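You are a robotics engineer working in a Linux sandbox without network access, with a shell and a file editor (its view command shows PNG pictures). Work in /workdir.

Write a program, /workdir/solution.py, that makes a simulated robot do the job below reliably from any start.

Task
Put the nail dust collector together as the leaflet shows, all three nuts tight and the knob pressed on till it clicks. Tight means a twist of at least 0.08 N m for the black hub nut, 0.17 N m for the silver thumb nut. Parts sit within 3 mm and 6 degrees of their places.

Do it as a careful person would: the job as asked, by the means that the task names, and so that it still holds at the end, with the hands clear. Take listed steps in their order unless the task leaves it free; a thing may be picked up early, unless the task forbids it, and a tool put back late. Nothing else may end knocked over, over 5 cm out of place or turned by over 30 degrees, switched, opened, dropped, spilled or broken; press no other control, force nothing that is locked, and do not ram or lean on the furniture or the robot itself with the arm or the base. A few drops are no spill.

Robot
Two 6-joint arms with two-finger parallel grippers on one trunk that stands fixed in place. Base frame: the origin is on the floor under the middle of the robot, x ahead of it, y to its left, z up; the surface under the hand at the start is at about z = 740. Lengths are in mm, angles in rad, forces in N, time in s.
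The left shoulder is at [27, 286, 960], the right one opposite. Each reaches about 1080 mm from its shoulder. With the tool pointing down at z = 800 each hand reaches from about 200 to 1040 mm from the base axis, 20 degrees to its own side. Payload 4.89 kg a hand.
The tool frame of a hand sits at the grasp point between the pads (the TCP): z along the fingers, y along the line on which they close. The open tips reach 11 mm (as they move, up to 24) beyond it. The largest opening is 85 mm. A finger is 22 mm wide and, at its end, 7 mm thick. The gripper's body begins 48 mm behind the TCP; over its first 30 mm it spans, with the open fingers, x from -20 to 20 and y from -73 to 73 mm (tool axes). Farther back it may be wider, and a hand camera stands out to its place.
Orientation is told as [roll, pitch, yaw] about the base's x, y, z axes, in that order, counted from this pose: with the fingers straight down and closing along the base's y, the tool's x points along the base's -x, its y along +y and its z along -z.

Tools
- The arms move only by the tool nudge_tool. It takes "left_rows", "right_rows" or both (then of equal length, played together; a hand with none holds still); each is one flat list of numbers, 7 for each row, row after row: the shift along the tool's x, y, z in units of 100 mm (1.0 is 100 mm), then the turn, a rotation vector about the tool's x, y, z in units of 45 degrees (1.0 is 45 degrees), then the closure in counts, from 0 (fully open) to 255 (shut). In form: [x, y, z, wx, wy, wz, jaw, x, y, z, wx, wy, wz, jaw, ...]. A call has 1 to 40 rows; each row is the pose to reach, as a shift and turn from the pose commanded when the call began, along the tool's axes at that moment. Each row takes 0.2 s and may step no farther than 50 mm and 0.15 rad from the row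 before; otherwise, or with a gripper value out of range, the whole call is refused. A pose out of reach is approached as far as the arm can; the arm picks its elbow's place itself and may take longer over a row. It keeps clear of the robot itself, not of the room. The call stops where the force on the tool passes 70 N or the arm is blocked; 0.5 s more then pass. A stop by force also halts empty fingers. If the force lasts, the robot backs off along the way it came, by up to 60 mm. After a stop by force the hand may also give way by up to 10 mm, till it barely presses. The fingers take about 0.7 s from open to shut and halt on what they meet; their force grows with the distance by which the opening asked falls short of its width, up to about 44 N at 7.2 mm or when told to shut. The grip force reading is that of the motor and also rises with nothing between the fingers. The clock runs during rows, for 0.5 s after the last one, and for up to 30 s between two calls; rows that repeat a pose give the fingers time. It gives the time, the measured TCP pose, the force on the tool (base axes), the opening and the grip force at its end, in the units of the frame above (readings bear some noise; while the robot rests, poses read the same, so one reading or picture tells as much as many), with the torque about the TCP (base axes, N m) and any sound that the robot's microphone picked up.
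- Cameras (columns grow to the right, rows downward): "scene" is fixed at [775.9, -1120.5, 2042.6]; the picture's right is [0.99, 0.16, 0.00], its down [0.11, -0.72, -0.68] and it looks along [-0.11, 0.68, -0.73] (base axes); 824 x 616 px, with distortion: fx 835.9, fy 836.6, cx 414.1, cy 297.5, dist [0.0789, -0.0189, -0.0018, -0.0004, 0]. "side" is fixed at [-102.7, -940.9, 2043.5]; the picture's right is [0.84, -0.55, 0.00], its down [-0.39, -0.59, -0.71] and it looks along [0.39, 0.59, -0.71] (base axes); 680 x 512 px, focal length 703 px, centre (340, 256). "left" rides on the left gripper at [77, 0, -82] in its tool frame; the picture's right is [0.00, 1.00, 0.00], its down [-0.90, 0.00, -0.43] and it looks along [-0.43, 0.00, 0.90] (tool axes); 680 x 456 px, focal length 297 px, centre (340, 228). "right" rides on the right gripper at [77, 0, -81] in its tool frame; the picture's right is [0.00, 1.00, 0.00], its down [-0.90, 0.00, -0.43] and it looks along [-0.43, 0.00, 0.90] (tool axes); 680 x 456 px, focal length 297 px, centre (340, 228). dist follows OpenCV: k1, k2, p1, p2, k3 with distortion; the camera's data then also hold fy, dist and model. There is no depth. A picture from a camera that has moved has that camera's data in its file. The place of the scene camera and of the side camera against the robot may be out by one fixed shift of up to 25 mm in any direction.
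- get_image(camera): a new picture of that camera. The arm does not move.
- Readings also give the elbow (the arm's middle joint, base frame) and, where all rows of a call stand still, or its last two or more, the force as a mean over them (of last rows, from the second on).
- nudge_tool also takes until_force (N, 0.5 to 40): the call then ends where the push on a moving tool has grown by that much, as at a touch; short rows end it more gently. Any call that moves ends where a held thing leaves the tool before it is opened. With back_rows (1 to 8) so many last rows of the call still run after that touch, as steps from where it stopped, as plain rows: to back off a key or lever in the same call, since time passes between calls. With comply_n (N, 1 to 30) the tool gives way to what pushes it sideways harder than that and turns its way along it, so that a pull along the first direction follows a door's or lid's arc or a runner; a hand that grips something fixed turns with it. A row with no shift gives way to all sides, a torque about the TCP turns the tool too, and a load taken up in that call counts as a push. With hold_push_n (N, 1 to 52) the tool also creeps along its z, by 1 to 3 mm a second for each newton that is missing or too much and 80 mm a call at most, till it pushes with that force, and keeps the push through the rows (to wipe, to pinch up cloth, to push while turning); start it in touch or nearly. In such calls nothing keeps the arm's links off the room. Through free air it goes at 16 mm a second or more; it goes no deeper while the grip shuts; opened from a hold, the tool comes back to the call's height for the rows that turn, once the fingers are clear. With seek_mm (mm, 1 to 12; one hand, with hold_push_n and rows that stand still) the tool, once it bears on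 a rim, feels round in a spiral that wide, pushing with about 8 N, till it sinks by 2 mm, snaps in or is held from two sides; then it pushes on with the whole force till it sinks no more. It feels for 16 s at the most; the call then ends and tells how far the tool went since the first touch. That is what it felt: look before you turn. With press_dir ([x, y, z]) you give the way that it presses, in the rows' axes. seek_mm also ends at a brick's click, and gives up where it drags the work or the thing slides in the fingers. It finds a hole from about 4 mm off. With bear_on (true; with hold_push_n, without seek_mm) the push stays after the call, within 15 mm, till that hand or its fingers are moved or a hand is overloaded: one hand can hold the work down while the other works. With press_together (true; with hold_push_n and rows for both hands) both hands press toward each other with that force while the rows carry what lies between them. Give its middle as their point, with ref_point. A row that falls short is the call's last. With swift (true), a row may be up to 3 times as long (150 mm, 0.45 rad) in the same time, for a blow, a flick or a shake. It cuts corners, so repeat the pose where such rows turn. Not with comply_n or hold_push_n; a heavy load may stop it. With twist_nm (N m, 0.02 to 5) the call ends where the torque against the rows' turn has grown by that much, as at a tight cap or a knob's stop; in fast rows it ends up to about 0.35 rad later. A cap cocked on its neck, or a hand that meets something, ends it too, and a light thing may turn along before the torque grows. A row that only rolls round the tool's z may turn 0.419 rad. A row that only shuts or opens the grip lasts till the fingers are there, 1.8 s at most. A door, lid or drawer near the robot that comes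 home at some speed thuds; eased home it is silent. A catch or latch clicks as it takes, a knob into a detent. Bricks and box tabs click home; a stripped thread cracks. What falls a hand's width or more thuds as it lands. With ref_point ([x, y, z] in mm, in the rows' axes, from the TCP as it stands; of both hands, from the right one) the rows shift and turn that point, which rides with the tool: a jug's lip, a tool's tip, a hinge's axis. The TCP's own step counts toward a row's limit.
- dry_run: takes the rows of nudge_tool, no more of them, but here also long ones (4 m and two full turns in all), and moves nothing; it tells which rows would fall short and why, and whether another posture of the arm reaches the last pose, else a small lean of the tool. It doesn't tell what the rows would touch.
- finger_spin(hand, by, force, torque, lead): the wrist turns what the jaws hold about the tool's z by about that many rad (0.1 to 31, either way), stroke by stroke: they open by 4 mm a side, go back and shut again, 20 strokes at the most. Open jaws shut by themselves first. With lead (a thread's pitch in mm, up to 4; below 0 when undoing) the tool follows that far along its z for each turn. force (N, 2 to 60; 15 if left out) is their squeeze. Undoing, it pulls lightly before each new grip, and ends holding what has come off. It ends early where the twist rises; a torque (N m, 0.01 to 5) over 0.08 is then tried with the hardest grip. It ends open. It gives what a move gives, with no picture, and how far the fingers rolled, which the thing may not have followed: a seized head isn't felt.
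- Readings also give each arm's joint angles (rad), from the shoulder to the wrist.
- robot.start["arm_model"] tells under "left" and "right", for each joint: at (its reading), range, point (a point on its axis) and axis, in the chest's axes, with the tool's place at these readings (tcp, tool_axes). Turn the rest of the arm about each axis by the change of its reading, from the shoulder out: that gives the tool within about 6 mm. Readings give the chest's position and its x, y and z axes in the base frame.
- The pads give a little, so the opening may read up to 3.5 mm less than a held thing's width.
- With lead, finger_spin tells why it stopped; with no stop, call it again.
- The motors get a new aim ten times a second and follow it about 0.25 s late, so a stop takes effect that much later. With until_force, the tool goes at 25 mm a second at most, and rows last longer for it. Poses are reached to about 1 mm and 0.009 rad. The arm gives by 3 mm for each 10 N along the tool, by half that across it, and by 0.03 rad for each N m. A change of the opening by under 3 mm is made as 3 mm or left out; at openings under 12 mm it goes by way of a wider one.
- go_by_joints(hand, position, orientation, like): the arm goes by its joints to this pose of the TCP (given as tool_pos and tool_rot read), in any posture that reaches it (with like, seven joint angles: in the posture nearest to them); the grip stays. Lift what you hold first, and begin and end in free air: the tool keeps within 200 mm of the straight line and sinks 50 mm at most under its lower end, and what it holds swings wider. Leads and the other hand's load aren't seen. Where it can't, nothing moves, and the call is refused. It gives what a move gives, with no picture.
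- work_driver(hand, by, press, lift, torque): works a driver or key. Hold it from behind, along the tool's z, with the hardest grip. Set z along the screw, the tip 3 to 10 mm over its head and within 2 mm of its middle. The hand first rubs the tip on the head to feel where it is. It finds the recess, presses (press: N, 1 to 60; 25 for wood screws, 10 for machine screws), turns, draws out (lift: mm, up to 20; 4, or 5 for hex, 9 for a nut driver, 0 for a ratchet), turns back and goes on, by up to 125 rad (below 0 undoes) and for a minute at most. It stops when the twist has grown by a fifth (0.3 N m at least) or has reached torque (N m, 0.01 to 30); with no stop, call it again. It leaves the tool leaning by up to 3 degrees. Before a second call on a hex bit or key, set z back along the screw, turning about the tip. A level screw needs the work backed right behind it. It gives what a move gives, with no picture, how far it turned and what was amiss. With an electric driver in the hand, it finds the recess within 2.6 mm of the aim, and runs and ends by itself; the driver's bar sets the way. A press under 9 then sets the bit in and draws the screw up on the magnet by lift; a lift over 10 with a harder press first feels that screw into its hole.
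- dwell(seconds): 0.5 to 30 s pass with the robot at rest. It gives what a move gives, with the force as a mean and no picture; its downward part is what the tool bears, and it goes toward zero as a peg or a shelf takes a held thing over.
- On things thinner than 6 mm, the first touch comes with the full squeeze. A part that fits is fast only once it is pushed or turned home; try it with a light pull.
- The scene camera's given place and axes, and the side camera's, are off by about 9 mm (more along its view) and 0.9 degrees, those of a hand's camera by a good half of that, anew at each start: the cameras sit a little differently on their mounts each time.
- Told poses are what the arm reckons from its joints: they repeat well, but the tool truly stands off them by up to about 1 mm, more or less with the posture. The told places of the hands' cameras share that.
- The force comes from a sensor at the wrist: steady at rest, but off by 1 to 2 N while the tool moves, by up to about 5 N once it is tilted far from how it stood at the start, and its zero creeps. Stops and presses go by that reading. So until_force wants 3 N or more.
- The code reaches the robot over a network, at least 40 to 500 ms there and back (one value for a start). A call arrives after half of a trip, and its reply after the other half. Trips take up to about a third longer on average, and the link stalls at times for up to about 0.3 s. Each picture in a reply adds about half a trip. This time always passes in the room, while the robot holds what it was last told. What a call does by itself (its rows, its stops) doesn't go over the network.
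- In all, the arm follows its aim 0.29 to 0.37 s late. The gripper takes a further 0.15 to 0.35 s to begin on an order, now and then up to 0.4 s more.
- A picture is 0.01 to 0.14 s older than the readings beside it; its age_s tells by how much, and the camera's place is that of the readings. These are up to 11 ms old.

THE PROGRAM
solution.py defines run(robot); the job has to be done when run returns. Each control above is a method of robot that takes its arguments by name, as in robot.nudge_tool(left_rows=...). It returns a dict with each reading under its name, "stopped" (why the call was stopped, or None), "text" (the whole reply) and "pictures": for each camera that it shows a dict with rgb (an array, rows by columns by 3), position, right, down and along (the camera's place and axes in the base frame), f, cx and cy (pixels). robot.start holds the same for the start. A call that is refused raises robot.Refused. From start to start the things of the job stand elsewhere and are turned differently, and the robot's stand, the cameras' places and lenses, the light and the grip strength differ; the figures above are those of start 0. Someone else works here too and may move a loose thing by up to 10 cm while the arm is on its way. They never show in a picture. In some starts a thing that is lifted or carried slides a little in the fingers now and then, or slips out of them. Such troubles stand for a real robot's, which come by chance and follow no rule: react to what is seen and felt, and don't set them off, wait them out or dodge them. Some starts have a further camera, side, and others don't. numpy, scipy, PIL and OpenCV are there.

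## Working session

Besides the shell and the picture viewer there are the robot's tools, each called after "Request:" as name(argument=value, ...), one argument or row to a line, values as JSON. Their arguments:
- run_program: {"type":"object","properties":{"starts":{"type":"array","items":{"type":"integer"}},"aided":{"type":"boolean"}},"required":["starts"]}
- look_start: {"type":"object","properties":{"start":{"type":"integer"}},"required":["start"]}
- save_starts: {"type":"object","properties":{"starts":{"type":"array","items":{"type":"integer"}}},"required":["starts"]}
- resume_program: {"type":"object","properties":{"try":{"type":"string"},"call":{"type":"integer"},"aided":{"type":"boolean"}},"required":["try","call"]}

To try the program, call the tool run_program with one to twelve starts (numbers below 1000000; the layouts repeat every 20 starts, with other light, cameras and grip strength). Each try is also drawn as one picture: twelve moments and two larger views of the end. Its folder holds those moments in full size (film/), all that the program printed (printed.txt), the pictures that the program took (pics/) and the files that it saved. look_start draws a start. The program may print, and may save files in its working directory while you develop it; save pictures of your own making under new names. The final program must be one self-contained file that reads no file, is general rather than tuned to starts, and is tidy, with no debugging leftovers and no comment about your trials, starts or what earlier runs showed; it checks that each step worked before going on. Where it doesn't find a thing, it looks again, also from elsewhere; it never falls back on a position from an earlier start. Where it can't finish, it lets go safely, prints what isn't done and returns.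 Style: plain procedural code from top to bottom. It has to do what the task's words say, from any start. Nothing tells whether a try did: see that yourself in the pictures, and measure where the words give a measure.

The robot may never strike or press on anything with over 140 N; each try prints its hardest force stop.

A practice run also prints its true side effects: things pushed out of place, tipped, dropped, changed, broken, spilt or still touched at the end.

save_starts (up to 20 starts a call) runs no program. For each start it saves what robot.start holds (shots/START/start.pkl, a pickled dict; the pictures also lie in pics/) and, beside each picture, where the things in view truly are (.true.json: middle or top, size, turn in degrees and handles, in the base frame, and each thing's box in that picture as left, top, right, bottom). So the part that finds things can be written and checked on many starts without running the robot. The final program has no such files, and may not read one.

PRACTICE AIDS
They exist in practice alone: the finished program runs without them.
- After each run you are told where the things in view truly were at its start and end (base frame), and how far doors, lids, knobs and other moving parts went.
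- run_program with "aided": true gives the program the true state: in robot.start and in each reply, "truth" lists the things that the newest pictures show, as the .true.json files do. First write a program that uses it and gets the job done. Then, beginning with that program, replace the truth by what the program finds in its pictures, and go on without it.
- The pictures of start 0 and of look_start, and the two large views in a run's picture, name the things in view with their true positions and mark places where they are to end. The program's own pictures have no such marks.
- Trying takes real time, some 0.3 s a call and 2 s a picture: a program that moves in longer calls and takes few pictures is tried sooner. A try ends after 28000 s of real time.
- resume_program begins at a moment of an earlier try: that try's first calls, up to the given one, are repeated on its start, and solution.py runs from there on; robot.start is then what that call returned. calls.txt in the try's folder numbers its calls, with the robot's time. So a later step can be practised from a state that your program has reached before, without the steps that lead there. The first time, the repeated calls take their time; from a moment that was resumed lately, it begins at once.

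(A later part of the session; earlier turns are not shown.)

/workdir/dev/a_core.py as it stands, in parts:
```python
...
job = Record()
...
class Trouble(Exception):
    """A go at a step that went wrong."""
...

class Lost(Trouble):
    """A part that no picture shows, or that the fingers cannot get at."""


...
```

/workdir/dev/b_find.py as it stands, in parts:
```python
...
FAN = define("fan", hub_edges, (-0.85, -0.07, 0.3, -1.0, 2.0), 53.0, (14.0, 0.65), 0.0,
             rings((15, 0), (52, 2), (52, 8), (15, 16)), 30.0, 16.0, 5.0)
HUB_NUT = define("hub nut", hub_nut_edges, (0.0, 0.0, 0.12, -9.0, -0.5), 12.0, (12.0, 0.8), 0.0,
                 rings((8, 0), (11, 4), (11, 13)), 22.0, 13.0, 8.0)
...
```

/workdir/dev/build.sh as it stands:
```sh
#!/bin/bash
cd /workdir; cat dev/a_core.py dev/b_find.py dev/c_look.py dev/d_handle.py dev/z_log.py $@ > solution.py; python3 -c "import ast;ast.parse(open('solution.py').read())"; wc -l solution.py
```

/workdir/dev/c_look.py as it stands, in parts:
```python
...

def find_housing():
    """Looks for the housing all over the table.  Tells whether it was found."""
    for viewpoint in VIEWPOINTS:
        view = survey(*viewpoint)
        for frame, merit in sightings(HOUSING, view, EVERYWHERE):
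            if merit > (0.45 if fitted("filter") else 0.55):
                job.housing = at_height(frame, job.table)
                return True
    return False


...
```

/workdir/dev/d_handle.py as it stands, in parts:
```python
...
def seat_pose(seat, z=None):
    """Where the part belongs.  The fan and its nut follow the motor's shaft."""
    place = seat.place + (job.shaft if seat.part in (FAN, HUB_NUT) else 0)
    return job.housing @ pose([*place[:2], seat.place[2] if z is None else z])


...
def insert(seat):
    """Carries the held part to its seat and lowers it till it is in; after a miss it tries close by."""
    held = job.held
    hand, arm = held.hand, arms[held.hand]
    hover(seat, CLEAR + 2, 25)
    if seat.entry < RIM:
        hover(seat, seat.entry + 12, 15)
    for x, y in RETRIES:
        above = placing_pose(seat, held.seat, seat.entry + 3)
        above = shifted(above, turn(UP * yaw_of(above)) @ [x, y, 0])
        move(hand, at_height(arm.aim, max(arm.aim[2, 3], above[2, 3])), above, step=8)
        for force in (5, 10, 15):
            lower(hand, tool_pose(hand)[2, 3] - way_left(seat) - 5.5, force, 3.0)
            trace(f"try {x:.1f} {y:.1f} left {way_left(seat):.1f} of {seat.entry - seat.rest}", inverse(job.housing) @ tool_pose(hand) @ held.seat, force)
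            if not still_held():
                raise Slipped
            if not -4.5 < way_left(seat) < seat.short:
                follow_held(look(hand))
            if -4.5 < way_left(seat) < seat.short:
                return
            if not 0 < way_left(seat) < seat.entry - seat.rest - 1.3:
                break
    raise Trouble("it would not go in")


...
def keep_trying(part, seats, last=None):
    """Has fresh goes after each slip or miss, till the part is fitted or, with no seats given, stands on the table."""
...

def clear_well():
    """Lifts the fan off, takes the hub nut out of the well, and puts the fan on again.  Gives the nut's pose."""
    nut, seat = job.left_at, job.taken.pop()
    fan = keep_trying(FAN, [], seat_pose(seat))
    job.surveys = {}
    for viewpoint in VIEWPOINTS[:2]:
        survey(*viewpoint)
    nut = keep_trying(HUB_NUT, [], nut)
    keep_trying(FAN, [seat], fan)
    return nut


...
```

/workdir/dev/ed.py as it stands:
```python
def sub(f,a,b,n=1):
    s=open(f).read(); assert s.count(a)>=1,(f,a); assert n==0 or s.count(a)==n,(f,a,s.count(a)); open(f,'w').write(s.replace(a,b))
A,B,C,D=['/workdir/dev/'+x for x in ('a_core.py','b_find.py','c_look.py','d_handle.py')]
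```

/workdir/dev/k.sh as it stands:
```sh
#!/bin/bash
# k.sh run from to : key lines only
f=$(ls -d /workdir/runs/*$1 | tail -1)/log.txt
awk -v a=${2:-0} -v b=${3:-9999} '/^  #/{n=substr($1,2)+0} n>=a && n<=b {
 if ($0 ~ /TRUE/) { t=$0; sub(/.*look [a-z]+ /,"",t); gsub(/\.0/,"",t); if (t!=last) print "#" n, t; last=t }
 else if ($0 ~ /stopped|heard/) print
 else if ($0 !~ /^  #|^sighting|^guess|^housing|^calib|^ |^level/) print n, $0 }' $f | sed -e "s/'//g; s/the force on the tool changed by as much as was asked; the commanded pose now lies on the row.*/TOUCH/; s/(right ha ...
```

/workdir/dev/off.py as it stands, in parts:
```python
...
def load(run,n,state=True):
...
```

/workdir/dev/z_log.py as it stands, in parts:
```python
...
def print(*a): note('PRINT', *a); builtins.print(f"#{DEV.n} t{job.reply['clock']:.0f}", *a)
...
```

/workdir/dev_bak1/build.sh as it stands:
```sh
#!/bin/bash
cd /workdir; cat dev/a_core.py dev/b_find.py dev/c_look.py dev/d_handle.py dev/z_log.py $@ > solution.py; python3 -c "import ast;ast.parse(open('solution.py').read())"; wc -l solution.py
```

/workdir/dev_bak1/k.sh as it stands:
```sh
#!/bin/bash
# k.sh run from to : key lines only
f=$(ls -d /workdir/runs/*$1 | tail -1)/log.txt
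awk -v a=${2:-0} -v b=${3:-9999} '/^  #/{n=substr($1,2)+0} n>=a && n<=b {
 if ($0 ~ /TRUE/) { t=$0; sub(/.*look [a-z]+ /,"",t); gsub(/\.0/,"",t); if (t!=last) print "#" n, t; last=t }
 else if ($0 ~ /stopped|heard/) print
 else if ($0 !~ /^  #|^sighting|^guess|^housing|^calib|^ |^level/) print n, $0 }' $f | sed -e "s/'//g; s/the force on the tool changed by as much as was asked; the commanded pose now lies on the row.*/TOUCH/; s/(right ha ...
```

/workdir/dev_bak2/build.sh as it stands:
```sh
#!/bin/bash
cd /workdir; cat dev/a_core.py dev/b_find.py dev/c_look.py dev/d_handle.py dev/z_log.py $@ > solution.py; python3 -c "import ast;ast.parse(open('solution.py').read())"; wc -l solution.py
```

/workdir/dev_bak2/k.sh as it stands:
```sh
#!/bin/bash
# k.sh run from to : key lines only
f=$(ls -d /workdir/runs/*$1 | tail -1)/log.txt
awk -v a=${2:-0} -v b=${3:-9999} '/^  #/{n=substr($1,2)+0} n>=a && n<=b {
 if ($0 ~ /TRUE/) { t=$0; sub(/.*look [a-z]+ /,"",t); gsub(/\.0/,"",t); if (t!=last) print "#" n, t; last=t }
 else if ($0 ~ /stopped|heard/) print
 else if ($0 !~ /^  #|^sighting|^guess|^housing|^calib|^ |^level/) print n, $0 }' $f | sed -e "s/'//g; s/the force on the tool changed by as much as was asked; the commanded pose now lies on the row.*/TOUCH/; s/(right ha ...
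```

```bash
cd /workdir && bash dev/k.sh 019_start5001 88 330 150 | grep -v "hunt credit" | head -150; python3 - <<'E'
import pickle,glob
last=None
for f in sorted(glob.glob('/workdir/runs/019_start5001/v*.pkl')):
    d=pickle.load(open(f,'rb')); t=d['truth']; t=t.get('things',[]) if isinstance(t,dict) else t
    m=[(x['centre'],x['yaw'],x['tilt']) for x in t or [] if x['name']=='fan motor']
    if m and m!=last: print(f[-8:],m); last=m
E
```

```text
89 PRINT hub nut: it slipped out of the fingers
#95 TRUE [738,-1,772] yaw 89 tilt 35
99 first fit [750.73 49.66 787.02] yaw -88.0 tilt 8.7 0.07
103 three views [734.53 1.1 767.89] yaw 55.6 tilt 37.5 0.72
107 five views [734.73 1.17 767.9] yaw 55.6 tilt 37.0 0.69
107 grip: blocked 104.0 (min 104.0) gap 28.0 final False down [0.45 0. -0.89] [735.08 0.95 794.5] yaw -31.0 tilt 180.0 33.83
107 drag [30. 24. 0.] [738.08 0.65 808.25] yaw -87.8 tilt 180.0 0.00
 #109 t218.1 l 15r until_force=4 p[738.1 0.9 804.] y-88 e[-0. 0.2 9.7] F[-0.6,-0.2,0.9] Mz0.01 g0.0/26.6 stopped in row 15 : TOUCH
112 PRINT hub nut: it lay too close to the housing,and was drawn aside
#117 TRUE [760,-1,773] yaw 108 tilt 37
121 first fit [820.73 -112.43 739.11] yaw 0.1 tilt 3.5 0.21
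125 three views [756.01 -1.04 767.58] yaw 109.3 tilt 38.6 0.76
130 five views [755.97 -1.02 767.63] yaw 83.2 tilt 38.7 0.72
130 grip: blocked 152.0 (min 152.0) gap 35.0 final False down [0.45 0. -0.89] [761.98 -1.39 794.06] yaw -3.6 tilt 178.9 1.93
130 drag [18. 30. 0.] [760.03 0.23 808.01] yaw -87.8 tilt 180.0 0.00
 #132 t272.6 l 15r until_force=4 p[760.7 0.2 803.3] y-88 e[0.6 -0. 9.3] F[0.1,-0.4,-0.3] Mz0.0 g0.0/29.9 stopped in row 15 : TOUCH
135 PRINT hub nut: it lay too close to the housing,and was drawn aside
#140 TRUE [761,-2,759] yaw -155 tilt 90
144 first fit [755.7 46.51 784.61] yaw -87.8 tilt 16.2 0.07
148 three views [765.66 -11.43 757.57] yaw -157.0 tilt 85.4 0.54
152 five views [765.62 -11.37 756.96] yaw -156.7 tilt 84.9 0.53
152 again [755.63 0.99 758.94] yaw -0.1 tilt 68.8 0.43
152 PRINT hub nut: the hub nut lies in the well,beside the fan
158 first fit [751.02 48.67 763.59] yaw -89.4 tilt 1.5 0.21
158 three views [752.37 57.16 766.42] yaw -88.8 tilt 12.1 0.86
162 five views [752.46 57.17 766.17] yaw -88.8 tilt 12.1 0.80
162 grip: blocked 0.0 (min 0.0) gap 43.0 final False down [0. 0. -1.] [752.46 55.49 799.89] yaw -0.2 tilt 180.0 0.00
165 PRINT fan: the fingers shut to 18.8 mm
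#170 TRUE [774,-5,759] yaw 2 tilt 90
174 first fit [752.61 52.78 766.33] yaw -88.9 tilt 10.6 0.86
174 three views [752.62 52.77 766.33] yaw -88.9 tilt 10.6 0.87
178 five views [752.86 52.74 765.74] yaw -89.0 tilt 10.5 0.80
178 grip: blocked 0.0 (min 0.0) gap 43.0 final False down [0.3 0. -0.95] [746.7 51.28 798.56] yaw 0.0 tilt 162.4 0.46
#182 TRUE [776,-5,759] yaw 2 tilt 90
182 taken [4.95 0. 35.86] seen [4.46 -0.38 35.33] [4.46 -0.38 35.33] yaw -179.9 tilt 162.8 -0.80
 #187 t401.7 l 23r until_force=4 p[516.9 27.3 781.5] y-0 e[1. -0.7 15.3] F[-0.5,-0.4,-0.1] Mz0.02 g29.2/37.9 stopped in row 22 : TOUCH
201 first fit [764.2 -11.71 758.82] yaw -157.6 tilt 86.2 0.31
205 three views [775.81 0.89 759.21] yaw 10.4 tilt 87.2 0.69
209 five views [775.71 1.16 759.42] yaw 16.1 tilt 88.3 0.66
209 grip: blocked 56.0 (min 56.0) gap 35.0 final False down [-0.84 0. -0.54] [775.65 3.46 778.5] yaw 91.5 tilt 160.1 43.11
 #212 t459.2 r 18r until_force=5 p[776. 4. 813.2] y91 e[0.4 0.5 34.7] F[-1.8,-1.4,2.0] Mz0.02 g34.4/0.1 stopped in row 14 : TOUCH
212 PRINT hub nut: the fingers met something on their way to it
222 first fit [776.32 1.68 759.23] yaw 55.8 tilt 89.7 0.73
222 three views [776.35 1.68 759.23] yaw 0.7 tilt 89.7 0.75
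226 five views [776.49 1.65 758.72] yaw -179.6 tilt 90.1 0.71
226 grip: blocked 56.0 (min 48.5) gap 35.0 final False down [0.45 0. -0.89] [776.45 3.27 777.54] yaw -88.6 tilt 162.4 44.76
226 drag [-6. 6. 0.] [776.65 1.15 793.07] yaw -87.8 tilt 180.0 0.00
 #228 t494.7 l 18r until_force=4 p[776.7 1.3 792.8] y-88 e[0.1 0.1 13.7] F[-1.5,-0.1,1.4] Mz0.0 g0.0/27.8 stopped in row 17 : TOUCH
231 PRINT hub nut: it lay too close to the housing,and was drawn aside
#236 TRUE [778,-5,759] yaw 2 tilt 90
240 first fit [816.43 -111.4 742.29] yaw -0.4 tilt 11.8 0.25
240 three views [777.88 1.59 759.82] yaw 0.5 tilt 89.5 0.71
244 five views [778.05 1.57 759.29] yaw 0.4 tilt 89.5 0.68
244 grip: blocked 56.0 (min 51.5) gap 35.0 final False down [-0.84 0. -0.54] [778.01 3.87 778.28] yaw 91.1 tilt 160.1 43.27
 #247 t544.5 l 19r until_force=5 p[778.2 4.1 812.1] y91 e[0.1 0.3 33.8] F[-0.8,0.6,1.7] Mz0.03 g34.8/0.0 stopped in row 15 : TOUCH
247 PRINT hub nut: the fingers met something on their way to it
256 first fit [777.99 1.66 759.76] yaw -0.8 tilt 89.8 0.71
256 three views [778. 1.66 759.75] yaw 0.6 tilt 89.8 0.73
260 five views [778.06 1.59 759.24] yaw -179.1 tilt 90.4 0.70
260 grip: blocked 56.0 (min 51.5) gap 35.0 final False down [0.45 0. -0.89] [778.02 3.22 777.98] yaw -88.6 tilt 162.4 44.79
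260 drag [-6. 12. 0.] [778.23 1.1 793.56] yaw -87.8 tilt 180.0 0.00
 #262 t588.9 l 18r until_force=4 p[778.2 0.8 793.] y-88 e[0. -0.2 13.4] F[-0.8,-0.1,0.7] Mz0.01 g0.0/27.9 stopped in row 18 : TOUCH
265 PRINT hub nut: it lay too close to the housing,and was drawn aside
#270 TRUE [774,10,754] yaw 76 tilt 0
274 first fit [771.51 13.68 759.94] yaw -88.8 tilt 88.4 0.31
274 three views [772.9 11.28 748.38] yaw -43.9 tilt 5.3 0.79
274 grip: blocked 0.0 (min 0.0) gap 35.0 final True down [0. 0. -1.] [773.79 10.82 776.88] yaw -73.9 tilt 180.0 1.29
#278 TRUE [773,10,755] yaw 76 tilt 0
278 taken [0.36 0. 28.72] seen [-0.03 0.11 28.54] [-0.03 0.11 28.54] yaw -30.0 tilt 179.4 0.00
 #283 t643.1 l 23r until_force=4 p[554.9 139.8 768.9] y-0 e[0.5 -0.2 9.7] F[-0.8,-0.4,0.2] Mz-0.02 g22.0/38.2 stopped in row 23 : TOUCH
#288 TRUE [554,139,746] yaw 150 tilt 0
292 first fit [522.06 29.28 740.41] yaw 17.7 tilt 0.4 0.95
292 three views [522.07 29.28 740.41] yaw 17.7 tilt 0.4 0.95
292 grip: blocked 84.0 (min 82.5) gap 43.0 final True down [0. 0. -1.] [522.04 29.32 774.37] yaw -72.3 tilt 180.0 1.26
296 taken [0.34 0. 34.22] seen [-0.29 0.19 34.1] [-0.29 0.19 34.1] yaw -90.0 tilt 178.6 -0.80
300 slid 0.0 over 0.38 [751.78 47.86 846.62] yaw 89.9 tilt 1.3 0.38
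302 slid 0.0 over 0.39 [752.48 47.6 802.02] yaw 89.9 tilt 1.3 0.39
 #304 t682.5 l 12r until_force=5 p[752.7 47.7 817.6] y-0 e[0.1 0.1 26.9] F[-0.8,-0.3,0.4] Mz0.02 g29.2/37.9 stopped in row 6 : TOUCH
304 try 0.0 0.0 left 21.4 of 27.5 [-0.08 -0.34 42.9] yaw 178.1 tilt 0.2 5.00
305 slid 0.0 over 0.40 [752.9 47.79 783.33] yaw 89.9 tilt 1.3 0.40
 #306 t684.3 l 9r until_force=10 p[752.7 47.6 817.3] y-0 e[0.1 -0. 26.6] F[-1.0,-0.4,0.5] Mz0.01 g29.2/38.0 stopped in row 4 : TOUCH
306 try 0.0 0.0 left 21.1 of 27.5 [0.02 -0.34 42.6] yaw 178.1 tilt 0.2 10.00
307 slid 0.0 over 0.40 [752.91 47.57 783.13] yaw 89.9 tilt 1.3 0.40
 #308 t686.4 l 9r until_force=15 p[752.9 47.3 816.5] y-0 e[0.3 -0.3 25.8] F[-0.9,-0.6,-0.2] Mz0.0 g29.2/37.4 stopped in row 5 : TOUCH
308 try 0.0 0.0 left 20.3 of 27.5 [0.4 -0.15 41.8] yaw 178.1 tilt 0.3 15.00
309 slid 0.0 over 0.39 [753.13 47.27 782.68] yaw 89.9 tilt 1.3 0.39
 #311 t689.9 l 12r until_force=5 p[753.5 47.4 817.1] y-0 e[0. -0.2 26.4] F[-1.0,-0.2,-0.8] Mz0.01 g29.2/37.5 stopped in row 6 : TOUCH
311 try 0.9 0.0 left 20.9 of 27.5 [0.25 0.45 42.4] yaw 178.1 tilt 0.2 5.00
312 slid 0.0 over 0.40 [753.62 47.38 782.88] yaw 89.9 tilt 1.4 0.40
 #313 t691.8 l 9r until_force=10 p[753.4 47.3 816.6] y-0 e[-0.1 -0.3 25.9] F[-1.1,-0.3,0.0] Mz0.02 g29.2/37.6 stopped in row 4 : TOUCH
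313 try 0.9 0.0 left 20.4 of 27.5 [0.34 0.35 41.9] yaw 178.1 tilt 0.2 10.00
314 slid 0.0 over 0.39 [753.48 47.38 782.62] yaw 89.9 tilt 1.3 0.39
 #315 t693.7 l 9r until_force=15 p[753.3 47.1 815.7] y-0 e[-0.2 -0.5 25.] F[-0.8,-0.6,-0.2] Mz0.01 g29.2/37.7 stopped in row 5 : TOUCH
315 try 0.9 0.0 left 19.5 of 27.5 [0.54 0.24 41.] yaw 177.9 tilt 0.2 15.00
316 slid 0.0 over 0.39 [753.51 47.18 782.13] yaw 89.9 tilt 1.3 0.39
 #318 t697.4 l 12r until_force=5 p[753.4 48.1 816.5] y-0 e[0.4 -0.3 25.8] F[-0.1,-0.2,0.3] Mz0.01 g29.2/37.8 stopped in row 6 : TOUCH
318 try 0.5 0.8 left 20.3 of 27.5 [-0.39 0.37 41.8] yaw 178.1 tilt 0.3 5.00
319 slid 0.0 over 0.37 [753.73 48.17 782.55] yaw 89.9 tilt 1.3 0.37
 #320 t699.1 l 9r until_force=10 p[753.4 48. 816.3] y-0 e[0.4 -0.4 25.6] F[-1.1,0.4,0.7] Mz0.01 g29.2/37.7 stopped in row 4 : TOUCH
320 try 0.5 0.8 left 20.1 of 27.5 [-0.35 0.44 41.6] yaw 177.9 tilt 0.3 10.00
321 slid 0.0 over 0.38 [753.76 48.03 782.47] yaw 89.9 tilt 1.3 0.38
 #322 t701.1 l 9r until_force=15 p[753.4 48. 816.2] y-0 e[0.4 -0.4 25.5] F[-0.9,0.2,0.7] Mz0.0 g29.2/37.6 stopped in row 5 : TOUCH
322 try 0.5 0.8 left 20.0 of 27.5 [-0.35 0.44 41.5] yaw 178.1 tilt 0.3 15.00
323 slid 0.0 over 0.38 [753.77 48.03 782.28] yaw 89.9 tilt 1.3 0.38
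 #325 t704.7 l 12r until_force=5 p[752.4 48.2 816.4] y-0 e[0.3 -0.2 25.7] F[-0.2,0.0,0.5] Mz-0.01 g29.2/37.5 stopped in row 6 : TOUCH
325 try -0.4 0.8 left 20.2 of 27.5 [-0.59 -0.62 41.7] yaw 178.1 tilt 0.2 5.00
326 slid 0.0 over 0.38 [752.84 48.39 782.56] yaw 89.9 tilt 1.3 0.38
 #327 t706.4 l 9r until_force=10 p[752.5 48. 816.2] y-0 e[0.4 -0.4 25.5] F[-0.6,0.3,0.5] Mz0.0 g29.2/37.9 stopped in row 4 : TOUCH
327 try -0.4 0.8 left 20.0 of 27.5 [-0.38 -0.46 41.5] yaw 177.9 tilt 0.3 10.00
328 slid 0.0 over 0.37 [752.97 48.28 782.38] yaw 89.9 tilt 1.3 0.37
 #329 t708.4 l 9r until_force=15 p[752.6 47.8 816.1] y-0 e[0.5 -0.6 25.4] F[-0.4,0.2,0.2] Mz-0.01 g29.2/38.0 stopped in row 5 : TOUCH
329 try -0.4 0.8 left 19.9 of 27.5 [-0.18 -0.37 41.4] yaw 177.9 tilt 0.3 15.00
330 slid 0.0 over 0.38 [753.07 47.97 782.28] yaw 89.9 tilt 1.3 0.38
v003.pkl [([645.0, -123.0, 768.0], -90.0, 0)]
v035.pkl [([644.0, -123.0, 769.0], -90.0, 0)]
v039.pkl [([752.0, 48.0, 866.0], 2.0, 0)]
v041.pkl [([752.0, 47.0, 786.0], 2.0, 0)]
v048.pkl [([752.0, 47.0, 768.0], 2.0, 0)]
v117.pkl [([752.0, 48.0, 768.0], 2.0, 0)]
v140.pkl [([752.0, 55.0, 772.0], 1.0, 12)]
v170.pkl [([753.0, 51.0, 772.0], 1.0, 10)]
v182.pkl [([753.0, 51.0, 772.0], 3.0, 8)]
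v192.pkl [([753.0, 53.0, 772.0], 2.0, 11)]
v305.pkl [([753.0, 50.0, 772.0], 2.0, 10)]
v307.pkl [([753.0, 50.0, 772.0], 2.0, 9)]
v309.pkl [([752.0, 50.0, 772.0], 2.0, 9)]
v312.pkl [([753.0, 50.0, 772.0], 2.0, 10)]
v314.pkl [([753.0, 50.0, 772.0], 2.0, 9)]
v316.pkl [([753.0, 49.0, 772.0], 2.0, 9)]
v319.pkl [([753.0, 51.0, 772.0], 2.0, 10)]
v321.pkl [([753.0, 50.0, 772.0], 2.0, 10)]
v323.pkl [([753.0, 50.0, 772.0], 2.0, 9)]
v326.pkl [([752.0, 51.0, 772.0], 2.0, 10)]
v330.pkl [([752.0, 50.0, 772.0], 3.0, 9)]
v333.pkl [([752.0, 50.0, 772.0], 2.0, 10)]
v335.pkl [([752.0, 50.0, 772.0], 2.0, 9)]
v337.pkl [([752.0, 50.0, 772.0], 3.0, 9)]
v340.pkl [([752.0, 49.0, 772.0], 2.0, 9)]
v344.pkl [([752.0, 49.0, 772.0], 3.0, 9)]
v347.pkl [([753.0, 49.0, 772.0], 3.0, 9)]
v351.pkl [([753.0, 48.0, 772.0], 3.0, 9)]
v354.pkl [([753.0, 50.0, 772.0], 2.0, 10)]
v358.pkl [([753.0, 50.0, 772.0], 2.0, 9)]
v361.pkl [([753.0, 50.0, 772.0], 2.0, 10)]
v370.pkl [([752.0, 51.0, 772.0], 3.0, 10)]
v373.pkl [([752.0, 50.0, 772.0], 2.0, 10)]
v376.pkl [([752.0, 49.0, 772.0], 2.0, 9)]
v378.pkl [([752.0, 48.0, 771.0], 2.0, 9)]
v380.pkl [([752.0, 48.0, 772.0], 2.0, 9)]
v383.pkl [([752.0, 48.0, 771.0], 2.0, 9)]
v387.pkl [([752.0, 48.0, 771.0], 3.0, 9)]
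v390.pkl [([753.0, 48.0, 771.0], 3.0, 9)]
v394.pkl [([753.0, 48.0, 772.0], 3.0, 9)]
v397.pkl [([753.0, 49.0, 771.0], 2.0, 9)]
v399.pkl [([753.0, 49.0, 772.0], 2.0, 9)]
v401.pkl [([753.0, 48.0, 772.0], 2.0, 9)]
v413.pkl [([753.0, 48.0, 771.0], 2.0, 9)]
v430.pkl [([752.0, 50.0, 772.0], 2.0, 9)]
v432.pkl [([752.0, 49.0, 772.0], 2.0, 9)]
v437.pkl [([753.0, 50.0, 772.0], 2.0, 10)]
v448.pkl [([753.0, 50.0, 772.0], 2.0, 9)]
v451.pkl [([752.0, 51.0, 772.0], 2.0, 10)]
v453.pkl [([752.0, 51.0, 772.0], 3.0, 10)]
v455.pkl [([752.0, 50.0, 772.0], 3.0, 9)]
v458.pkl [([752.0, 50.0, 772.0], 2.0, 10)]
v460.pkl [([752.0, 50.0, 772.0], 2.0, 9)]
v462.pkl [([752.0, 50.0, 772.0], 2.0, 10)]
v465.pkl [([752.0, 49.0, 772.0], 2.0, 9)]
v467.pkl [([752.0, 49.0, 772.0], 3.0, 9)]
v472.pkl [([753.0, 49.0, 772.0], 3.0, 9)]
v479.pkl [([752.0, 49.0, 771.0], 3.0, 9)]
v491.pkl [([752.0, 50.0, 772.0], 3.0, 10)]
v494.pkl [([752.0, 50.0, 772.0], 2.0, 9)]
v496.pkl [([752.0, 49.0, 772.0], 2.0, 9)]
v503.pkl [([752.0, 49.0, 771.0], 2.0, 9)]
v505.pkl [([752.0, 49.0, 772.0], 2.0, 9)]
v508.pkl [([752.0, 48.0, 771.0], 2.0, 9)]
v515.pkl [([753.0, 48.0, 771.0], 2.0, 9)]
v522.pkl [([753.0, 49.0, 772.0], 2.0, 9)]
v534.pkl [([753.0, 49.0, 771.0], 2.0, 9)]
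v551.pkl [([752.0, 50.0, 772.0], 2.0, 10)]
v553.pkl [([752.0, 50.0, 772.0], 2.0, 9)]
v555.pkl [([752.0, 50.0, 772.0], 3.0, 9)]
v558.pkl [([753.0, 49.0, 772.0], 3.0, 9)]
```

```bash
cd /workdir && python3 - <<'E'
exec(open('/workdir/dev/ed.py').read())
sub(A,'''class Lost(Trouble):''','''class Blocked(Trouble):
    def __str__(self):
        return "it would not go in"


class Lost(Trouble):''')
sub(D,'''    raise Trouble("it would not go in")''','''    raise Blocked''')
sub(D,'''                find_housing()
            continue
''','''                find_housing()
            if isinstance(trouble, Blocked) and part in (FAN, HUB_NUT):
                refit_last()
            continue
''')
sub(D,'''def clear_well():''','''def refit_last():
    """Looks at the part fitted last, and fits it anew if it has been pushed out of its seat."""
    waiting, seat = job.left_at, job.taken.pop()
    keep_trying(seat.part, [seat], seat_pose(seat))
    job.left_at, job.felt_home = waiting, None


def clear_well():''')
sub(D,'''    nut = keep_trying(HUB_NUT, [], nut)
    keep_trying(FAN, [seat], fan)''','''    nut = keep_trying(HUB_NUT, [], nut)
    refit_last()
    keep_trying(FAN, [seat], fan)''')
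E
bash dev/build.sh dev/zz_drop.py
```

```text
1898 solution.py
```

Request:
run_program(
  starts=[6003,6010,6017,7001,7009,7014,8002,8006,8012],
  aided=true,
)

```text
start 6003: the program ran to its end; ended at 399 s after 172 calls; force stops 0; side effects: none; picture: runs/020_start6003/film.png
truly, at the start (base frame, mm): collector housing middle [670.0, -4.0, 784.0], turned 4.0 degrees; fan motor middle [597.0, -184.0, 768.0], turned 101.0 degrees; fan wheel middle [700.0, -200.0, 756.0], turned -90.0 degrees; pleated filter middle [787.0, 268.0, 758.0], turned -89.0 degrees; grille middle [623.0, 286.0, 757.0], turned -100.0 degrees; wrist pad middle [783.0, -215.0, 764.0], turned -90.0 degrees; black hub nut middle [595.0, -240.0, 754.0], turned 90.0 degrees; silver thumb nut middle [660.0, -327.0, 755.0], turned -141.0 degrees; silver thumb nut middle [697.0, -388.0, 747.0], turned -138.0 degrees; speed knob middle [582.0, -285.0, 756.0], turned 96.0 degrees; parts board middle [709.0, 267.0, 744.0], turned -89.0 degrees; parts board middle [680.0, -235.0, 744.0], turned -90.0 degrees
truly, at the end (base frame, mm): collector housing middle [670.0, -4.0, 784.0], turned 4.0 degrees; fan motor middle [669.0, 22.0, 768.0], turned 94.0 degrees; fan wheel middle [669.0, 22.0, 770.0], turned -95.0 degrees; pleated filter middle [787.0, 268.0, 758.0], turned -89.0 degrees; grille middle [623.0, 286.0, 757.0], turned -100.0 degrees; wrist pad middle [783.0, -215.0, 764.0], turned -90.0 degrees; black hub nut middle [595.0, -240.0, 754.0], turned 90.0 degrees; silver thumb nut middle [660.0, -327.0, 755.0], turned -141.0 degrees; silver thumb nut middle [697.0, -388.0, 747.0], turned -138.0 degrees; speed knob middle [582.0, -285.0, 756.0],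 turned 96.0 degrees; purple towel middle [718.0, 514.0, 763.0], its own corners [[640.0, 578.0, 743.0], [712.0, 461.0, 742.0], [829.0, 457.0, 743.0], [684.0, 596.0, 751.0]], 25% lying open; parts board middle [709.0, 267.0, 744.0], turned -89.0 degrees; parts board middle [680.0, -235.0, 744.0], turned -90.0 degrees
#49 t99 motor: fitted
#63 t129 fan: it slipped out of the fingers
#88 t190 fan: it slipped out of the fingers
#114 t257 fan: it slipped out of the fingers
#171 t394 fan: fitted
#171 t394 The dust collector is put together.
#172 t398 real 1312 cpu 89

start 6010: the program ran to its end; ended at 554 s after 230 calls; force stops 0; side effects: none; picture: runs/020_start6010/film.png
truly, at the start (base frame, mm): collector housing middle [652.0, 67.0, 784.0], turned -91.0 degrees; fan motor middle [595.0, -123.0, 768.0], turned -90.0 degrees; fan wheel middle [700.0, -150.0, 756.0], turned -90.0 degrees; pleated filter middle [788.0, 295.0, 758.0], turned -90.0 degrees; grille middle [599.0, 324.0, 757.0], turned 116.0 degrees; wrist pad middle [823.0, -120.0, 763.0], turned 62.0 degrees; black hub nut middle [567.0, -213.0, 754.0], turned 57.0 degrees; silver thumb nut middle [655.0, -253.0, 755.0], turned 90.0 degrees; silver thumb nut middle [753.0, -242.0, 755.0], turned -120.0 degrees; speed knob middle [616.0, -171.0, 756.0], turned -88.0 degrees; parts board middle [710.0, 295.0, 744.0], turned -90.0 degrees; parts board middle [680.0, -185.0, 744.0], turned -90.0 degrees; dust collector leaflet middle [985.0, 119.0, 873.0], turned -89.0 degrees; purple towel middle [718.0, 564.0, 763.0], its own corners [[640.0, 628.0, 743.0], [712.0, 511.0, 742.0], [829.0, 507.0, 743.0], [684.0, 646.0, 751.0]], 25% lying open
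truly, at the end (base frame, mm): collector housing middle [652.0, 67.0, 784.0], turned -91.0 degrees; fan motor middle [679.0, 66.0, 768.0], turned 179.0 degrees; fan wheel middle [679.0, 66.0, 770.0], turned -7.0 degrees; pleated filter middle [788.0, 295.0, 758.0], turned -90.0 degrees; grille middle [599.0, 324.0, 757.0], turned 116.0 degrees; wrist pad middle [823.0, -120.0, 763.0], turned 62.0 degrees; black hub nut middle [567.0, -213.0, 754.0], turned 57.0 degrees; silver thumb nut middle [655.0, -253.0, 755.0], turned 90.0 degrees; silver thumb nut middle [753.0, -242.0, 755.0], turned -120.0 degrees; speed knob middle [616.0, -171.0, 756.0], turned -88.0 degrees; purple towel middle [718.0, 564.0, 763.0], its own corners [[640.0, 628.0, 743.0], [712.0, 511.0, 742.0], [829.0, 507.0, 743.0], [684.0, 646.0, 751.0]], 25% lying open; parts board middle [710.0, 295.0, 744.0], turned -90.0 degrees; parts board middle [680.0, -185.0, 744.0], turned -90.0 degrees
#49 t105 motor: fitted
#63 t140 fan: it slipped out of the fingers
#108 t261 fan: it slipped out of the fingers
#130 t310 fan: it slipped out of the fingers
#154 t382 fan: it slipped out of the fingers
#197 t485 fan: it slipped out of the fingers
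#229 t549 fan: fitted
#229 t549 The dust collector is put together.
#230 t554 real 1858 cpu 86

start 6017: the program ran to its end; ended at 670 s after 211 calls; force stops 0; side effects: none; picture: runs/020_start6017/film.png
truly, at the start (base frame, mm): collector housing middle [618.0, 73.0, 784.0], turned -88.0 degrees; fan motor middle [539.0, -132.0, 768.0], turned 0.0 degrees; fan wheel middle [639.0, -112.0, 756.0], turned 10.0 degrees; pleated filter middle [713.0, 305.0, 758.0], turned 63.0 degrees; grille middle [524.0, 291.0, 757.0], turned 90.0 degrees; wrist pad middle [775.0, -154.0, 761.0], turned 92.0 degrees; black hub nut middle [528.0, -303.0, 746.0], turned -169.0 degrees; silver thumb nut middle [574.0, -253.0, 755.0], turned 15.0 degrees; silver thumb nut middle [743.0, -253.0, 755.0], turned -171.0 degrees; speed knob middle [544.0, -194.0, 756.0], turned -83.0 degrees; parts board middle [654.0, 299.0, 744.0], turned -93.0 degrees; parts board middle [630.0, -185.0, 744.0], turned -90.0 degrees; purple towel middle [668.0, 564.0, 763.0], its own corners [[590.0, 628.0, 743.0], [662.0, 511.0, 742.0], [779.0, 507.0, 743.0], [634.0, 646.0, 751.0]], 25% lying open; dust collector leaflet middle [930.0, 55.0, 873.0], turned -90.0 degrees
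truly, at the end (base frame, mm): collector housing middle [618.0, 73.0, 784.0], turned -88.0 degrees; fan motor middle [645.0, 74.0, 768.0], turned 2.0 degrees; fan wheel middle [730.0, -98.0, 756.0], turned 73.0 degrees; pleated filter middle [713.0, 305.0, 758.0], turned 63.0 degrees; grille middle [524.0, 291.0, 757.0], turned 90.0 degrees; wrist pad middle [792.0, -159.0, 760.0], turned 79.0 degrees; black hub nut middle [528.0, -303.0, 746.0], turned -169.0 degrees; silver thumb nut middle [574.0, -253.0, 755.0], turned 15.0 degrees; silver thumb nut middle [743.0, -253.0, 755.0], turned -171.0 degrees; speed knob middle [544.0, -194.0, 756.0], turned -83.0 degrees; purple towel middle [668.0, 564.0, 763.0], its own corners [[590.0, 628.0, 743.0], [662.0, 511.0, 742.0], [779.0, 507.0, 743.0], [634.0, 646.0, 751.0]], 25% lying open; parts board middle [654.0, 299.0, 744.0], turned -93.0 degrees; parts board middle [630.0, -185.0, 744.0], turned -90.0 degrees
#52 t106 motor: fitted
#66 t137 fan: it slipped out of the fingers
#210 t666 Stopped: the fan was not found.  Not done: fan
#211 t669 real 2218 cpu 270

start 7001: the program ran to its end; ended at 593 s after 213 calls; force stops 0; side effects: none; picture: runs/020_start7001/film.png
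truly, at the start (base frame, mm): collector housing middle [726.0, 46.0, 784.0], turned -88.0 degrees; fan motor middle [645.0, -123.0, 768.0], turned -90.0 degrees; fan wheel middle [750.0, -150.0, 756.0], turned -90.0 degrees; pleated filter middle [840.0, 360.0, 758.0], turned -96.0 degrees; grille middle [625.0, 328.0, 757.0], turned -30.0 degrees; wrist pad middle [833.0, -165.0, 764.0], turned -90.0 degrees; black hub nut middle [660.0, -170.0, 754.0], turned 80.0 degrees; silver thumb nut middle [700.0, -266.0, 755.0], turned 75.0 degrees; silver thumb nut middle [748.0, -347.0, 747.0], turned -94.0 degrees; speed knob middle [643.0, -303.0, 748.0], turned 42.0 degrees; parts board middle [730.0, -185.0, 744.0], turned -90.0 degrees; parts board middle [759.0, 298.0, 744.0], turned -90.0 degrees
truly, at the end (base frame, mm): collector housing middle [725.0, 46.0, 784.0], turned -88.0 degrees; fan motor middle [645.0, -123.0, 768.0], turned -90.0 degrees; fan wheel middle [750.0, -150.0, 756.0], turned -90.0 degrees; pleated filter middle [751.0, 47.0, 804.0], turned -88.0 degrees; grille middle [752.0, 47.0, 823.0], turned -88.0 degrees; wrist pad middle [833.0, -165.0, 764.0], turned -90.0 degrees; black hub nut middle [660.0, -170.0, 754.0], turned 80.0 degrees; silver thumb nut middle [700.0, -266.0, 755.0], turned 75.0 degrees; silver thumb nut middle [748.0, -347.0, 747.0], turned -94.0 degrees; speed knob middle [643.0, -303.0, 748.0], turned 42.0 degrees; purple towel middle [768.0, 564.0, 763.0], its own corners [[690.0, 628.0, 743.0], [762.0, 511.0, 742.0], [879.0, 507.0, 743.0], [733.0, 646.0, 751.0]], 25% lying open; parts board middle [759.0, 298.0, 744.0], turned -90.0 degrees
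#43 t92 filter: it slipped out of the fingers
#68 t174 filter: it slipped out of the fingers
#160 t452 filter: fitted
#178 t499 grille: it slipped out of the fingers
#212 t588 grille: fitted
#212 t588 The dust collector is put together.
#213 t593 real 2395 cpu 511

start 7009: the program ran to its end; ended at 391 s after 157 calls; force stops 0; side effects: none; picture: runs/020_start7009/film.png
truly, at the start (base frame, mm): collector housing middle [684.0, -1.0, 784.0], turned 101.0 degrees; fan motor middle [611.0, -170.0, 768.0], turned -96.0 degrees; fan wheel middle [700.0, -200.0, 756.0], turned -90.0 degrees; pleated filter middle [786.0, 257.0, 758.0], turned -91.0 degrees; grille middle [598.0, 293.0, 757.0], turned -115.0 degrees; wrist pad middle [783.0, -215.0, 764.0], turned -90.0 degrees; black hub nut middle [595.0, -240.0, 754.0], turned 90.0 degrees; silver thumb nut middle [681.0, -291.0, 755.0], turned 96.0 degrees; silver thumb nut middle [782.0, -316.0, 755.0], turned -149.0 degrees; speed knob middle [602.0, -324.0, 756.0], turned 76.0 degrees; parts board middle [708.0, 259.0, 744.0], turned -91.0 degrees; parts board middle [680.0, -235.0, 744.0], turned -90.0 degrees
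truly, at the end (base frame, mm): collector housing middle [684.0, -1.0, 784.0], turned 101.0 degrees; fan motor middle [611.0, -170.0, 768.0], turned -96.0 degrees; fan wheel middle [700.0, -200.0, 756.0], turned -90.0 degrees; pleated filter middle [657.0, -6.0, 804.0], turned -79.0 degrees; grille middle [657.0, -6.0, 823.0], turned -79.0 degrees; wrist pad middle [783.0, -215.0, 764.0], turned -90.0 degrees; black hub nut middle [595.0, -240.0, 754.0], turned 90.0 degrees; silver thumb nut middle [681.0, -291.0, 755.0], turned 96.0 degrees; silver thumb nut middle [782.0, -316.0, 755.0], turned -149.0 degrees; speed knob middle [602.0, -324.0, 756.0], turned 76.0 degrees; purple towel middle [718.0, 514.0, 763.0], its own corners [[640.0, 578.0, 743.0], [712.0, 461.0, 742.0], [829.0, 457.0, 743.0], [683.0, 596.0, 751.0]], 25% lying open; parts board middle [680.0, -235.0, 744.0], turned -90.0 degrees; parts board middle [708.0, 259.0, 744.0], turned -91.0 degrees
#43 t84 filter: it slipped out of the fingers
#68 t158 filter: it slipped out of the fingers
#103 t256 filter: fitted
#122 t300 grille: it slipped out of the fingers
#156 t387 grille: fitted
#156 t387 The dust collector is put together.
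#157 t391 real 1683 cpu 326

start 7014: the program ran to its end; ended at 389 s after 155 calls; force stops 0; side effects: none; picture: runs/020_start7014/film.png
truly, at the start (base frame, mm): collector housing middle [599.0, 96.0, 784.0], turned -86.0 degrees; fan motor middle [545.0, -73.0, 768.0], turned -90.0 degrees; fan wheel middle [650.0, -100.0, 756.0], turned -90.0 degrees; pleated filter middle [736.0, 363.0, 758.0], turned -90.0 degrees; grille middle [535.0, 445.0, 757.0], turned 8.0 degrees; wrist pad middle [733.0, -115.0, 764.0], turned -90.0 degrees; black hub nut middle [545.0, -140.0, 754.0], turned 90.0 degrees; silver thumb nut middle [616.0, -217.0, 755.0], turned -18.0 degrees; silver thumb nut middle [720.0, -229.0, 755.0], turned -161.0 degrees; speed knob middle [545.0, -203.0, 756.0], turned 90.0 degrees; parts board middle [658.0, 363.0, 744.0], turned -90.0 degrees; purple towel middle [668.0, 614.0, 763.0], its own corners [[590.0, 678.0, 743.0], [662.0, 561.0, 742.0], [779.0, 557.0, 743.0], [634.0, 696.0, 751.0]], 25% lying open; parts board middle [630.0, -135.0, 744.0], turned -90.0 degrees; dust collector leaflet middle [930.0, 105.0, 873.0], turned -90.0 degrees
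truly, at the end (base frame, mm): collector housing middle [599.0, 96.0, 784.0], turned -86.0 degrees; fan motor middle [545.0, -73.0, 768.0], turned -90.0 degrees; fan wheel middle [650.0, -100.0, 756.0], turned -90.0 degrees; pleated filter middle [626.0, 98.0, 804.0], turned -86.0 degrees; grille middle [626.0, 98.0, 823.0], turned 94.0 degrees; wrist pad middle [733.0, -115.0, 764.0], turned -90.0 degrees; black hub nut middle [545.0, -140.0, 754.0], turned 90.0 degrees; silver thumb nut middle [616.0, -217.0, 755.0], turned -18.0 degrees; silver thumb nut middle [720.0, -229.0, 755.0], turned -161.0 degrees; speed knob middle [545.0, -203.0, 756.0], turned 90.0 degrees; parts board middle [658.0, 363.0, 744.0], turned -90.0 degrees; purple towel middle [668.0, 614.0, 763.0], its own corners [[590.0, 678.0, 743.0], [662.0, 561.0, 742.0], [779.0, 557.0, 743.0], [634.0, 696.0, 751.0]], 25% lying open; parts board middle [630.0, -135.0, 744.0], turned -90.0 degrees
#43 t84 filter: it slipped out of the fingers
#68 t161 filter: it slipped out of the fingers
#102 t254 filter: fitted
#120 t298 grille: it slipped out of the fingers
#154 t385 grille: fitted
#154 t385 The dust collector is put together.
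#155 t389 real 1678 cpu 314

start 8002: the program ran to its end; ended at 533 s after 204 calls; force stops 0; side effects: none; picture: runs/020_start8002/film.png
truly, at the start (base frame, mm): collector housing middle [654.0, 105.0, 784.0], turned 163.0 degrees; fan motor middle [595.0, -73.0, 768.0], turned -90.0 degrees; fan wheel middle [700.0, -100.0, 756.0], turned -90.0 degrees; pleated filter middle [788.0, 345.0, 758.0], turned -90.0 degrees; grille middle [632.0, 345.0, 757.0], turned -90.0 degrees; wrist pad middle [783.0, -115.0, 764.0], turned -90.0 degrees; black hub nut middle [612.0, -124.0, 754.0], turned -29.0 degrees; silver thumb nut middle [671.0, -188.0, 755.0], turned 48.0 degrees; silver thumb nut middle [711.0, -303.0, 747.0], turned 159.0 degrees; speed knob middle [582.0, -186.0, 756.0], turned -166.0 degrees; parts board middle [680.0, -135.0, 744.0], turned -90.0 degrees; parts board middle [710.0, 345.0, 744.0], turned -90.0 degrees; dust collector leaflet middle [980.0, 105.0, 873.0], turned -90.0 degrees
truly, at the end (base frame, mm): collector housing middle [654.0, 105.0, 784.0], turned 163.0 degrees; fan motor middle [595.0, -73.0, 768.0], turned -90.0 degrees; fan wheel middle [700.0, -100.0, 756.0], turned -90.0 degrees; pleated filter middle [788.0, 345.0, 758.0], turned -90.0 degrees; grille middle [632.0, 345.0, 757.0], turned -90.0 degrees; wrist pad middle [698.0, 165.0, 803.0], turned -17.0 degrees; black hub nut middle [612.0, -124.0, 754.0], turned -30.0 degrees; silver thumb nut middle [671.0, -188.0, 755.0], turned 48.0 degrees; silver thumb nut middle [711.0, -303.0, 747.0], turned 159.0 degrees; speed knob middle [582.0, -186.0, 756.0], turned -166.0 degrees; purple towel middle [718.0, 614.0, 763.0],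 its own corners [[640.0, 678.0, 743.0], [712.0, 561.0, 742.0], [829.0, 557.0, 743.0], [684.0, 696.0, 751.0]], 25% lying open; parts board middle [710.0, 345.0, 744.0], turned -90.0 degrees
#43 t90 pad: it slipped out of the fingers
#68 t139 pad: it slipped out of the fingers
#93 t190 pad: it slipped out of the fingers
#137 t375 pad: the fingers met something on their way to it
#203 t528 pad: fitted
#203 t528 The dust collector is put together.
#204 t532 real 1996 cpu 263

start 8006: the program ran to its end; ended at 201 s after 88 calls; force stops 0; side effects: none; picture: runs/020_start8006/film.png
truly, at the start (base frame, mm): collector housing middle [694.0, -40.0, 784.0], turned -85.0 degrees; fan motor middle [645.0, -223.0, 768.0], turned -90.0 degrees; fan wheel middle [732.0, -247.0, 756.0], turned -177.0 degrees; pleated filter middle [827.0, 205.0, 758.0], turned -88.0 degrees; grille middle [648.0, 168.0, 757.0], turned 178.0 degrees; wrist pad middle [835.0, -224.0, 764.0], turned -86.0 degrees; black hub nut middle [620.0, -306.0, 754.0], turned -135.0 degrees; silver thumb nut middle [705.0, -353.0, 755.0], turned 90.0 degrees; silver thumb nut middle [778.0, -357.0, 755.0], turned 57.0 degrees; speed knob middle [645.0, -353.0, 756.0], turned 90.0 degrees; parts board middle [730.0, -285.0, 744.0], turned -90.0 degrees; parts board middle [749.0, 203.0, 744.0], turned -88.0 degrees
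truly, at the end (base frame, mm): collector housing middle [694.0, -40.0, 784.0], turned -85.0 degrees; fan motor middle [645.0, -223.0, 768.0], turned -90.0 degrees; fan wheel middle [732.0, -247.0, 756.0], turned -177.0 degrees; pleated filter middle [827.0, 205.0, 758.0], turned -88.0 degrees; grille middle [648.0, 168.0, 757.0], turned 178.0 degrees; wrist pad middle [622.0, -23.0, 803.0], turned -84.0 degrees; black hub nut middle [620.0, -306.0, 754.0], turned -135.0 degrees; silver thumb nut middle [705.0, -353.0, 755.0], turned 90.0 degrees; silver thumb nut middle [778.0, -357.0, 755.0], turned 57.0 degrees; speed knob middle [645.0, -353.0, 756.0], turned 90.0 degrees; purple towel middle [768.0, 464.0, 763.0], its own corners [[690.0, 528.0, 743.0], [762.0, 411.0, 742.0], [879.0, 407.0, 743.0], [734.0, 546.0, 751.0]], 25% lying open; parts board middle [730.0, -285.0, 744.0], turned -90.0 degrees; parts board middle [749.0, 203.0, 744.0], turned -88.0 degrees
#42 t83 pad: it slipped out of the fingers
#67 t160 pad: it slipped out of the fingers
#87 t197 pad: fitted
#87 t197 The dust collector is put together.
#88 t201 real 610 cpu 76

start 8012: the program ran to its end; ended at 313 s after 147 calls; force stops 0; side effects: none; picture: runs/020_start8012/film.png
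truly, at the start (base frame, mm): collector housing middle [691.0, 55.0, 784.0], turned 107.0 degrees; fan motor middle [645.0, -123.0, 768.0], turned -90.0 degrees; fan wheel middle [750.0, -150.0, 756.0], turned -90.0 degrees; pleated filter middle [861.0, 381.0, 758.0], turned 177.0 degrees; grille middle [672.0, 341.0, 757.0], turned 89.0 degrees; wrist pad middle [833.0, -165.0, 764.0], turned -90.0 degrees; black hub nut middle [648.0, -208.0, 754.0], turned 166.0 degrees; silver thumb nut middle [703.0, -229.0, 755.0], turned 90.0 degrees; silver thumb nut middle [778.0, -337.0, 747.0], turned -79.0 degrees; speed knob middle [645.0, -253.0, 756.0], turned 90.0 degrees; parts board middle [730.0, -185.0, 744.0], turned -90.0 degrees; parts board middle [755.0, 323.0, 744.0], turned -89.0 degrees
truly, at the end (base frame, mm): collector housing middle [690.0, 58.0, 784.0], turned 108.0 degrees; fan motor middle [645.0, -123.0, 768.0], turned -90.0 degrees; fan wheel middle [753.0, -148.0, 756.0], turned -87.0 degrees; pleated filter middle [861.0, 381.0, 758.0], turned 177.0 degrees; grille middle [672.0, 341.0, 757.0], turned 89.0 degrees; wrist pad middle [763.0, 57.0, 803.0], turned 108.0 degrees; black hub nut middle [648.0, -208.0, 754.0], turned 166.0 degrees; silver thumb nut middle [703.0, -229.0, 755.0], turned 90.0 degrees; silver thumb nut middle [778.0, -337.0, 747.0], turned -79.0 degrees; speed knob middle [645.0, -253.0, 756.0], turned 90.0 degrees; purple towel middle [768.0, 564.0, 763.0], its own corners [[690.0, 628.0, 743.0], [762.0, 511.0, 742.0], [879.0, 507.0, 743.0], [733.0, 646.0, 751.0]], 25% lying open; parts board middle [755.0, 323.0, 744.0], turned -89.0 degrees
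#42 t88 pad: it slipped out of the fingers
#71 t145 pad: it slipped out of the fingers
#86 t175 pad: the fingers met something on their way to it
#104 t212 pad: it lay too close to the housing, and was drawn aside
#125 t257 pad: it slipped out of the fingers
#146 t308 pad: fitted
#146 t308 The dust collector is put together.
#147 t313 real 886 cpu 48
```

```bash
cd /workdir && bash dev/k.sh 020_start6017 60 130 150 | head -60; cat dev/v.py | head -30
```

```text
#62 TRUE [639,-112,756] yaw 10 tilt 0
62 taken [0.33 0. 34.19] seen [0.14 0.17 34.18] [0.14 0.17 34.18] yaw 15.0 tilt 179.4 -0.90
64 DROP 3 of 8
66 PRINT fan: it slipped out of the fingers
#72 TRUE [730,-98,756] yaw 73 tilt 180
76 first fit [698.95 -81.52 745.52] yaw 12.9 tilt 1.4 0.24
76 hunt credit 1.00 [689.45 -2.97 818.27] yaw -6.1 tilt 55.2 0.31
76 hunt credit 0.95 [698.31 -100.14 791.17] yaw 11.9 tilt 53.6 0.42
80 three views [698.18 -100.46 790.58] yaw 11.5 tilt 53.0 0.22
84 five views [698.08 -101.14 792.01] yaw 11.8 tilt 53.6 0.19
84 again [702.94 -102.76 793.72] yaw 27.1 tilt 65.8 0.24
91 three views [731.56 -96.7 749.02] yaw 57.2 tilt 9.9 0.42
95 five views [731.5 -96.75 748.86] yaw 57.0 tilt 9.9 0.39
95 again [731.61 -96.77 748.59] yaw 57.0 tilt 10.0 0.38
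103 three views [731.41 -95.86 747.94] yaw 17.3 tilt 8.2 0.41
107 five views [732.65 -96.88 747.44] yaw 14.2 tilt 10.6 0.38
107 again [731.12 -97.18 747.42] yaw 21.3 tilt 5.3 0.39
115 three views [731.55 -97.14 749.18] yaw 17.6 tilt 9.8 0.42
119 five views [732.39 -96.99 747.3] yaw 9.8 tilt 10.2 0.37
119 again [730.8 -97.5 747.59] yaw 21.7 tilt 5.1 0.37
# v.py run n1 n2 ... [-z zoom] [-c x y z] : raw views, optionally cropped round a base-frame point
import sys
exec(open('/workdir/dev/off.py').read())
a=sys.argv[1:]; run=a.pop(0); zoom=1;c=None;r=60;cols=3
if '-z' in a: i=a.index('-z'); zoom=float(a[i+1]); del a[i:i+2]
if '-r' in a: i=a.index('-r'); r=int(a[i+1]); del a[i:i+2]
if '-k' in a: i=a.index('-k'); cols=int(a[i+1]); del a[i:i+2]
if '-c' in a: i=a.index('-c'); c=np.array(a[i+1:i+4],float); del a[i:i+4]
ims=[]
for n in a:
    v=load(run,int(n)); im=np.ascontiguousarray(v.raw[:,:,::-1])
    if c is not None:
        p=project(v,c).astype(int); im=cv2.copyMakeBorder(im,r,r,r,r,cv2.BORDER_CONSTANT); p=np.clip(p,0,[679,455]); im=im[p[1]:p[1]+2*r,p[0]:p[0]+2*r]
    im=cv2.resize(im,None,fx=zoom,fy=zoom,interpolation=cv2.INTER_CUBIC)[::-1,::-1].copy()
    cv2.putText(im,str(n),(4,16),0,.5,(0,255,255),1); ims.append(im)
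mont(ims,'/workdir/dev/m1.png',cols,1)
```

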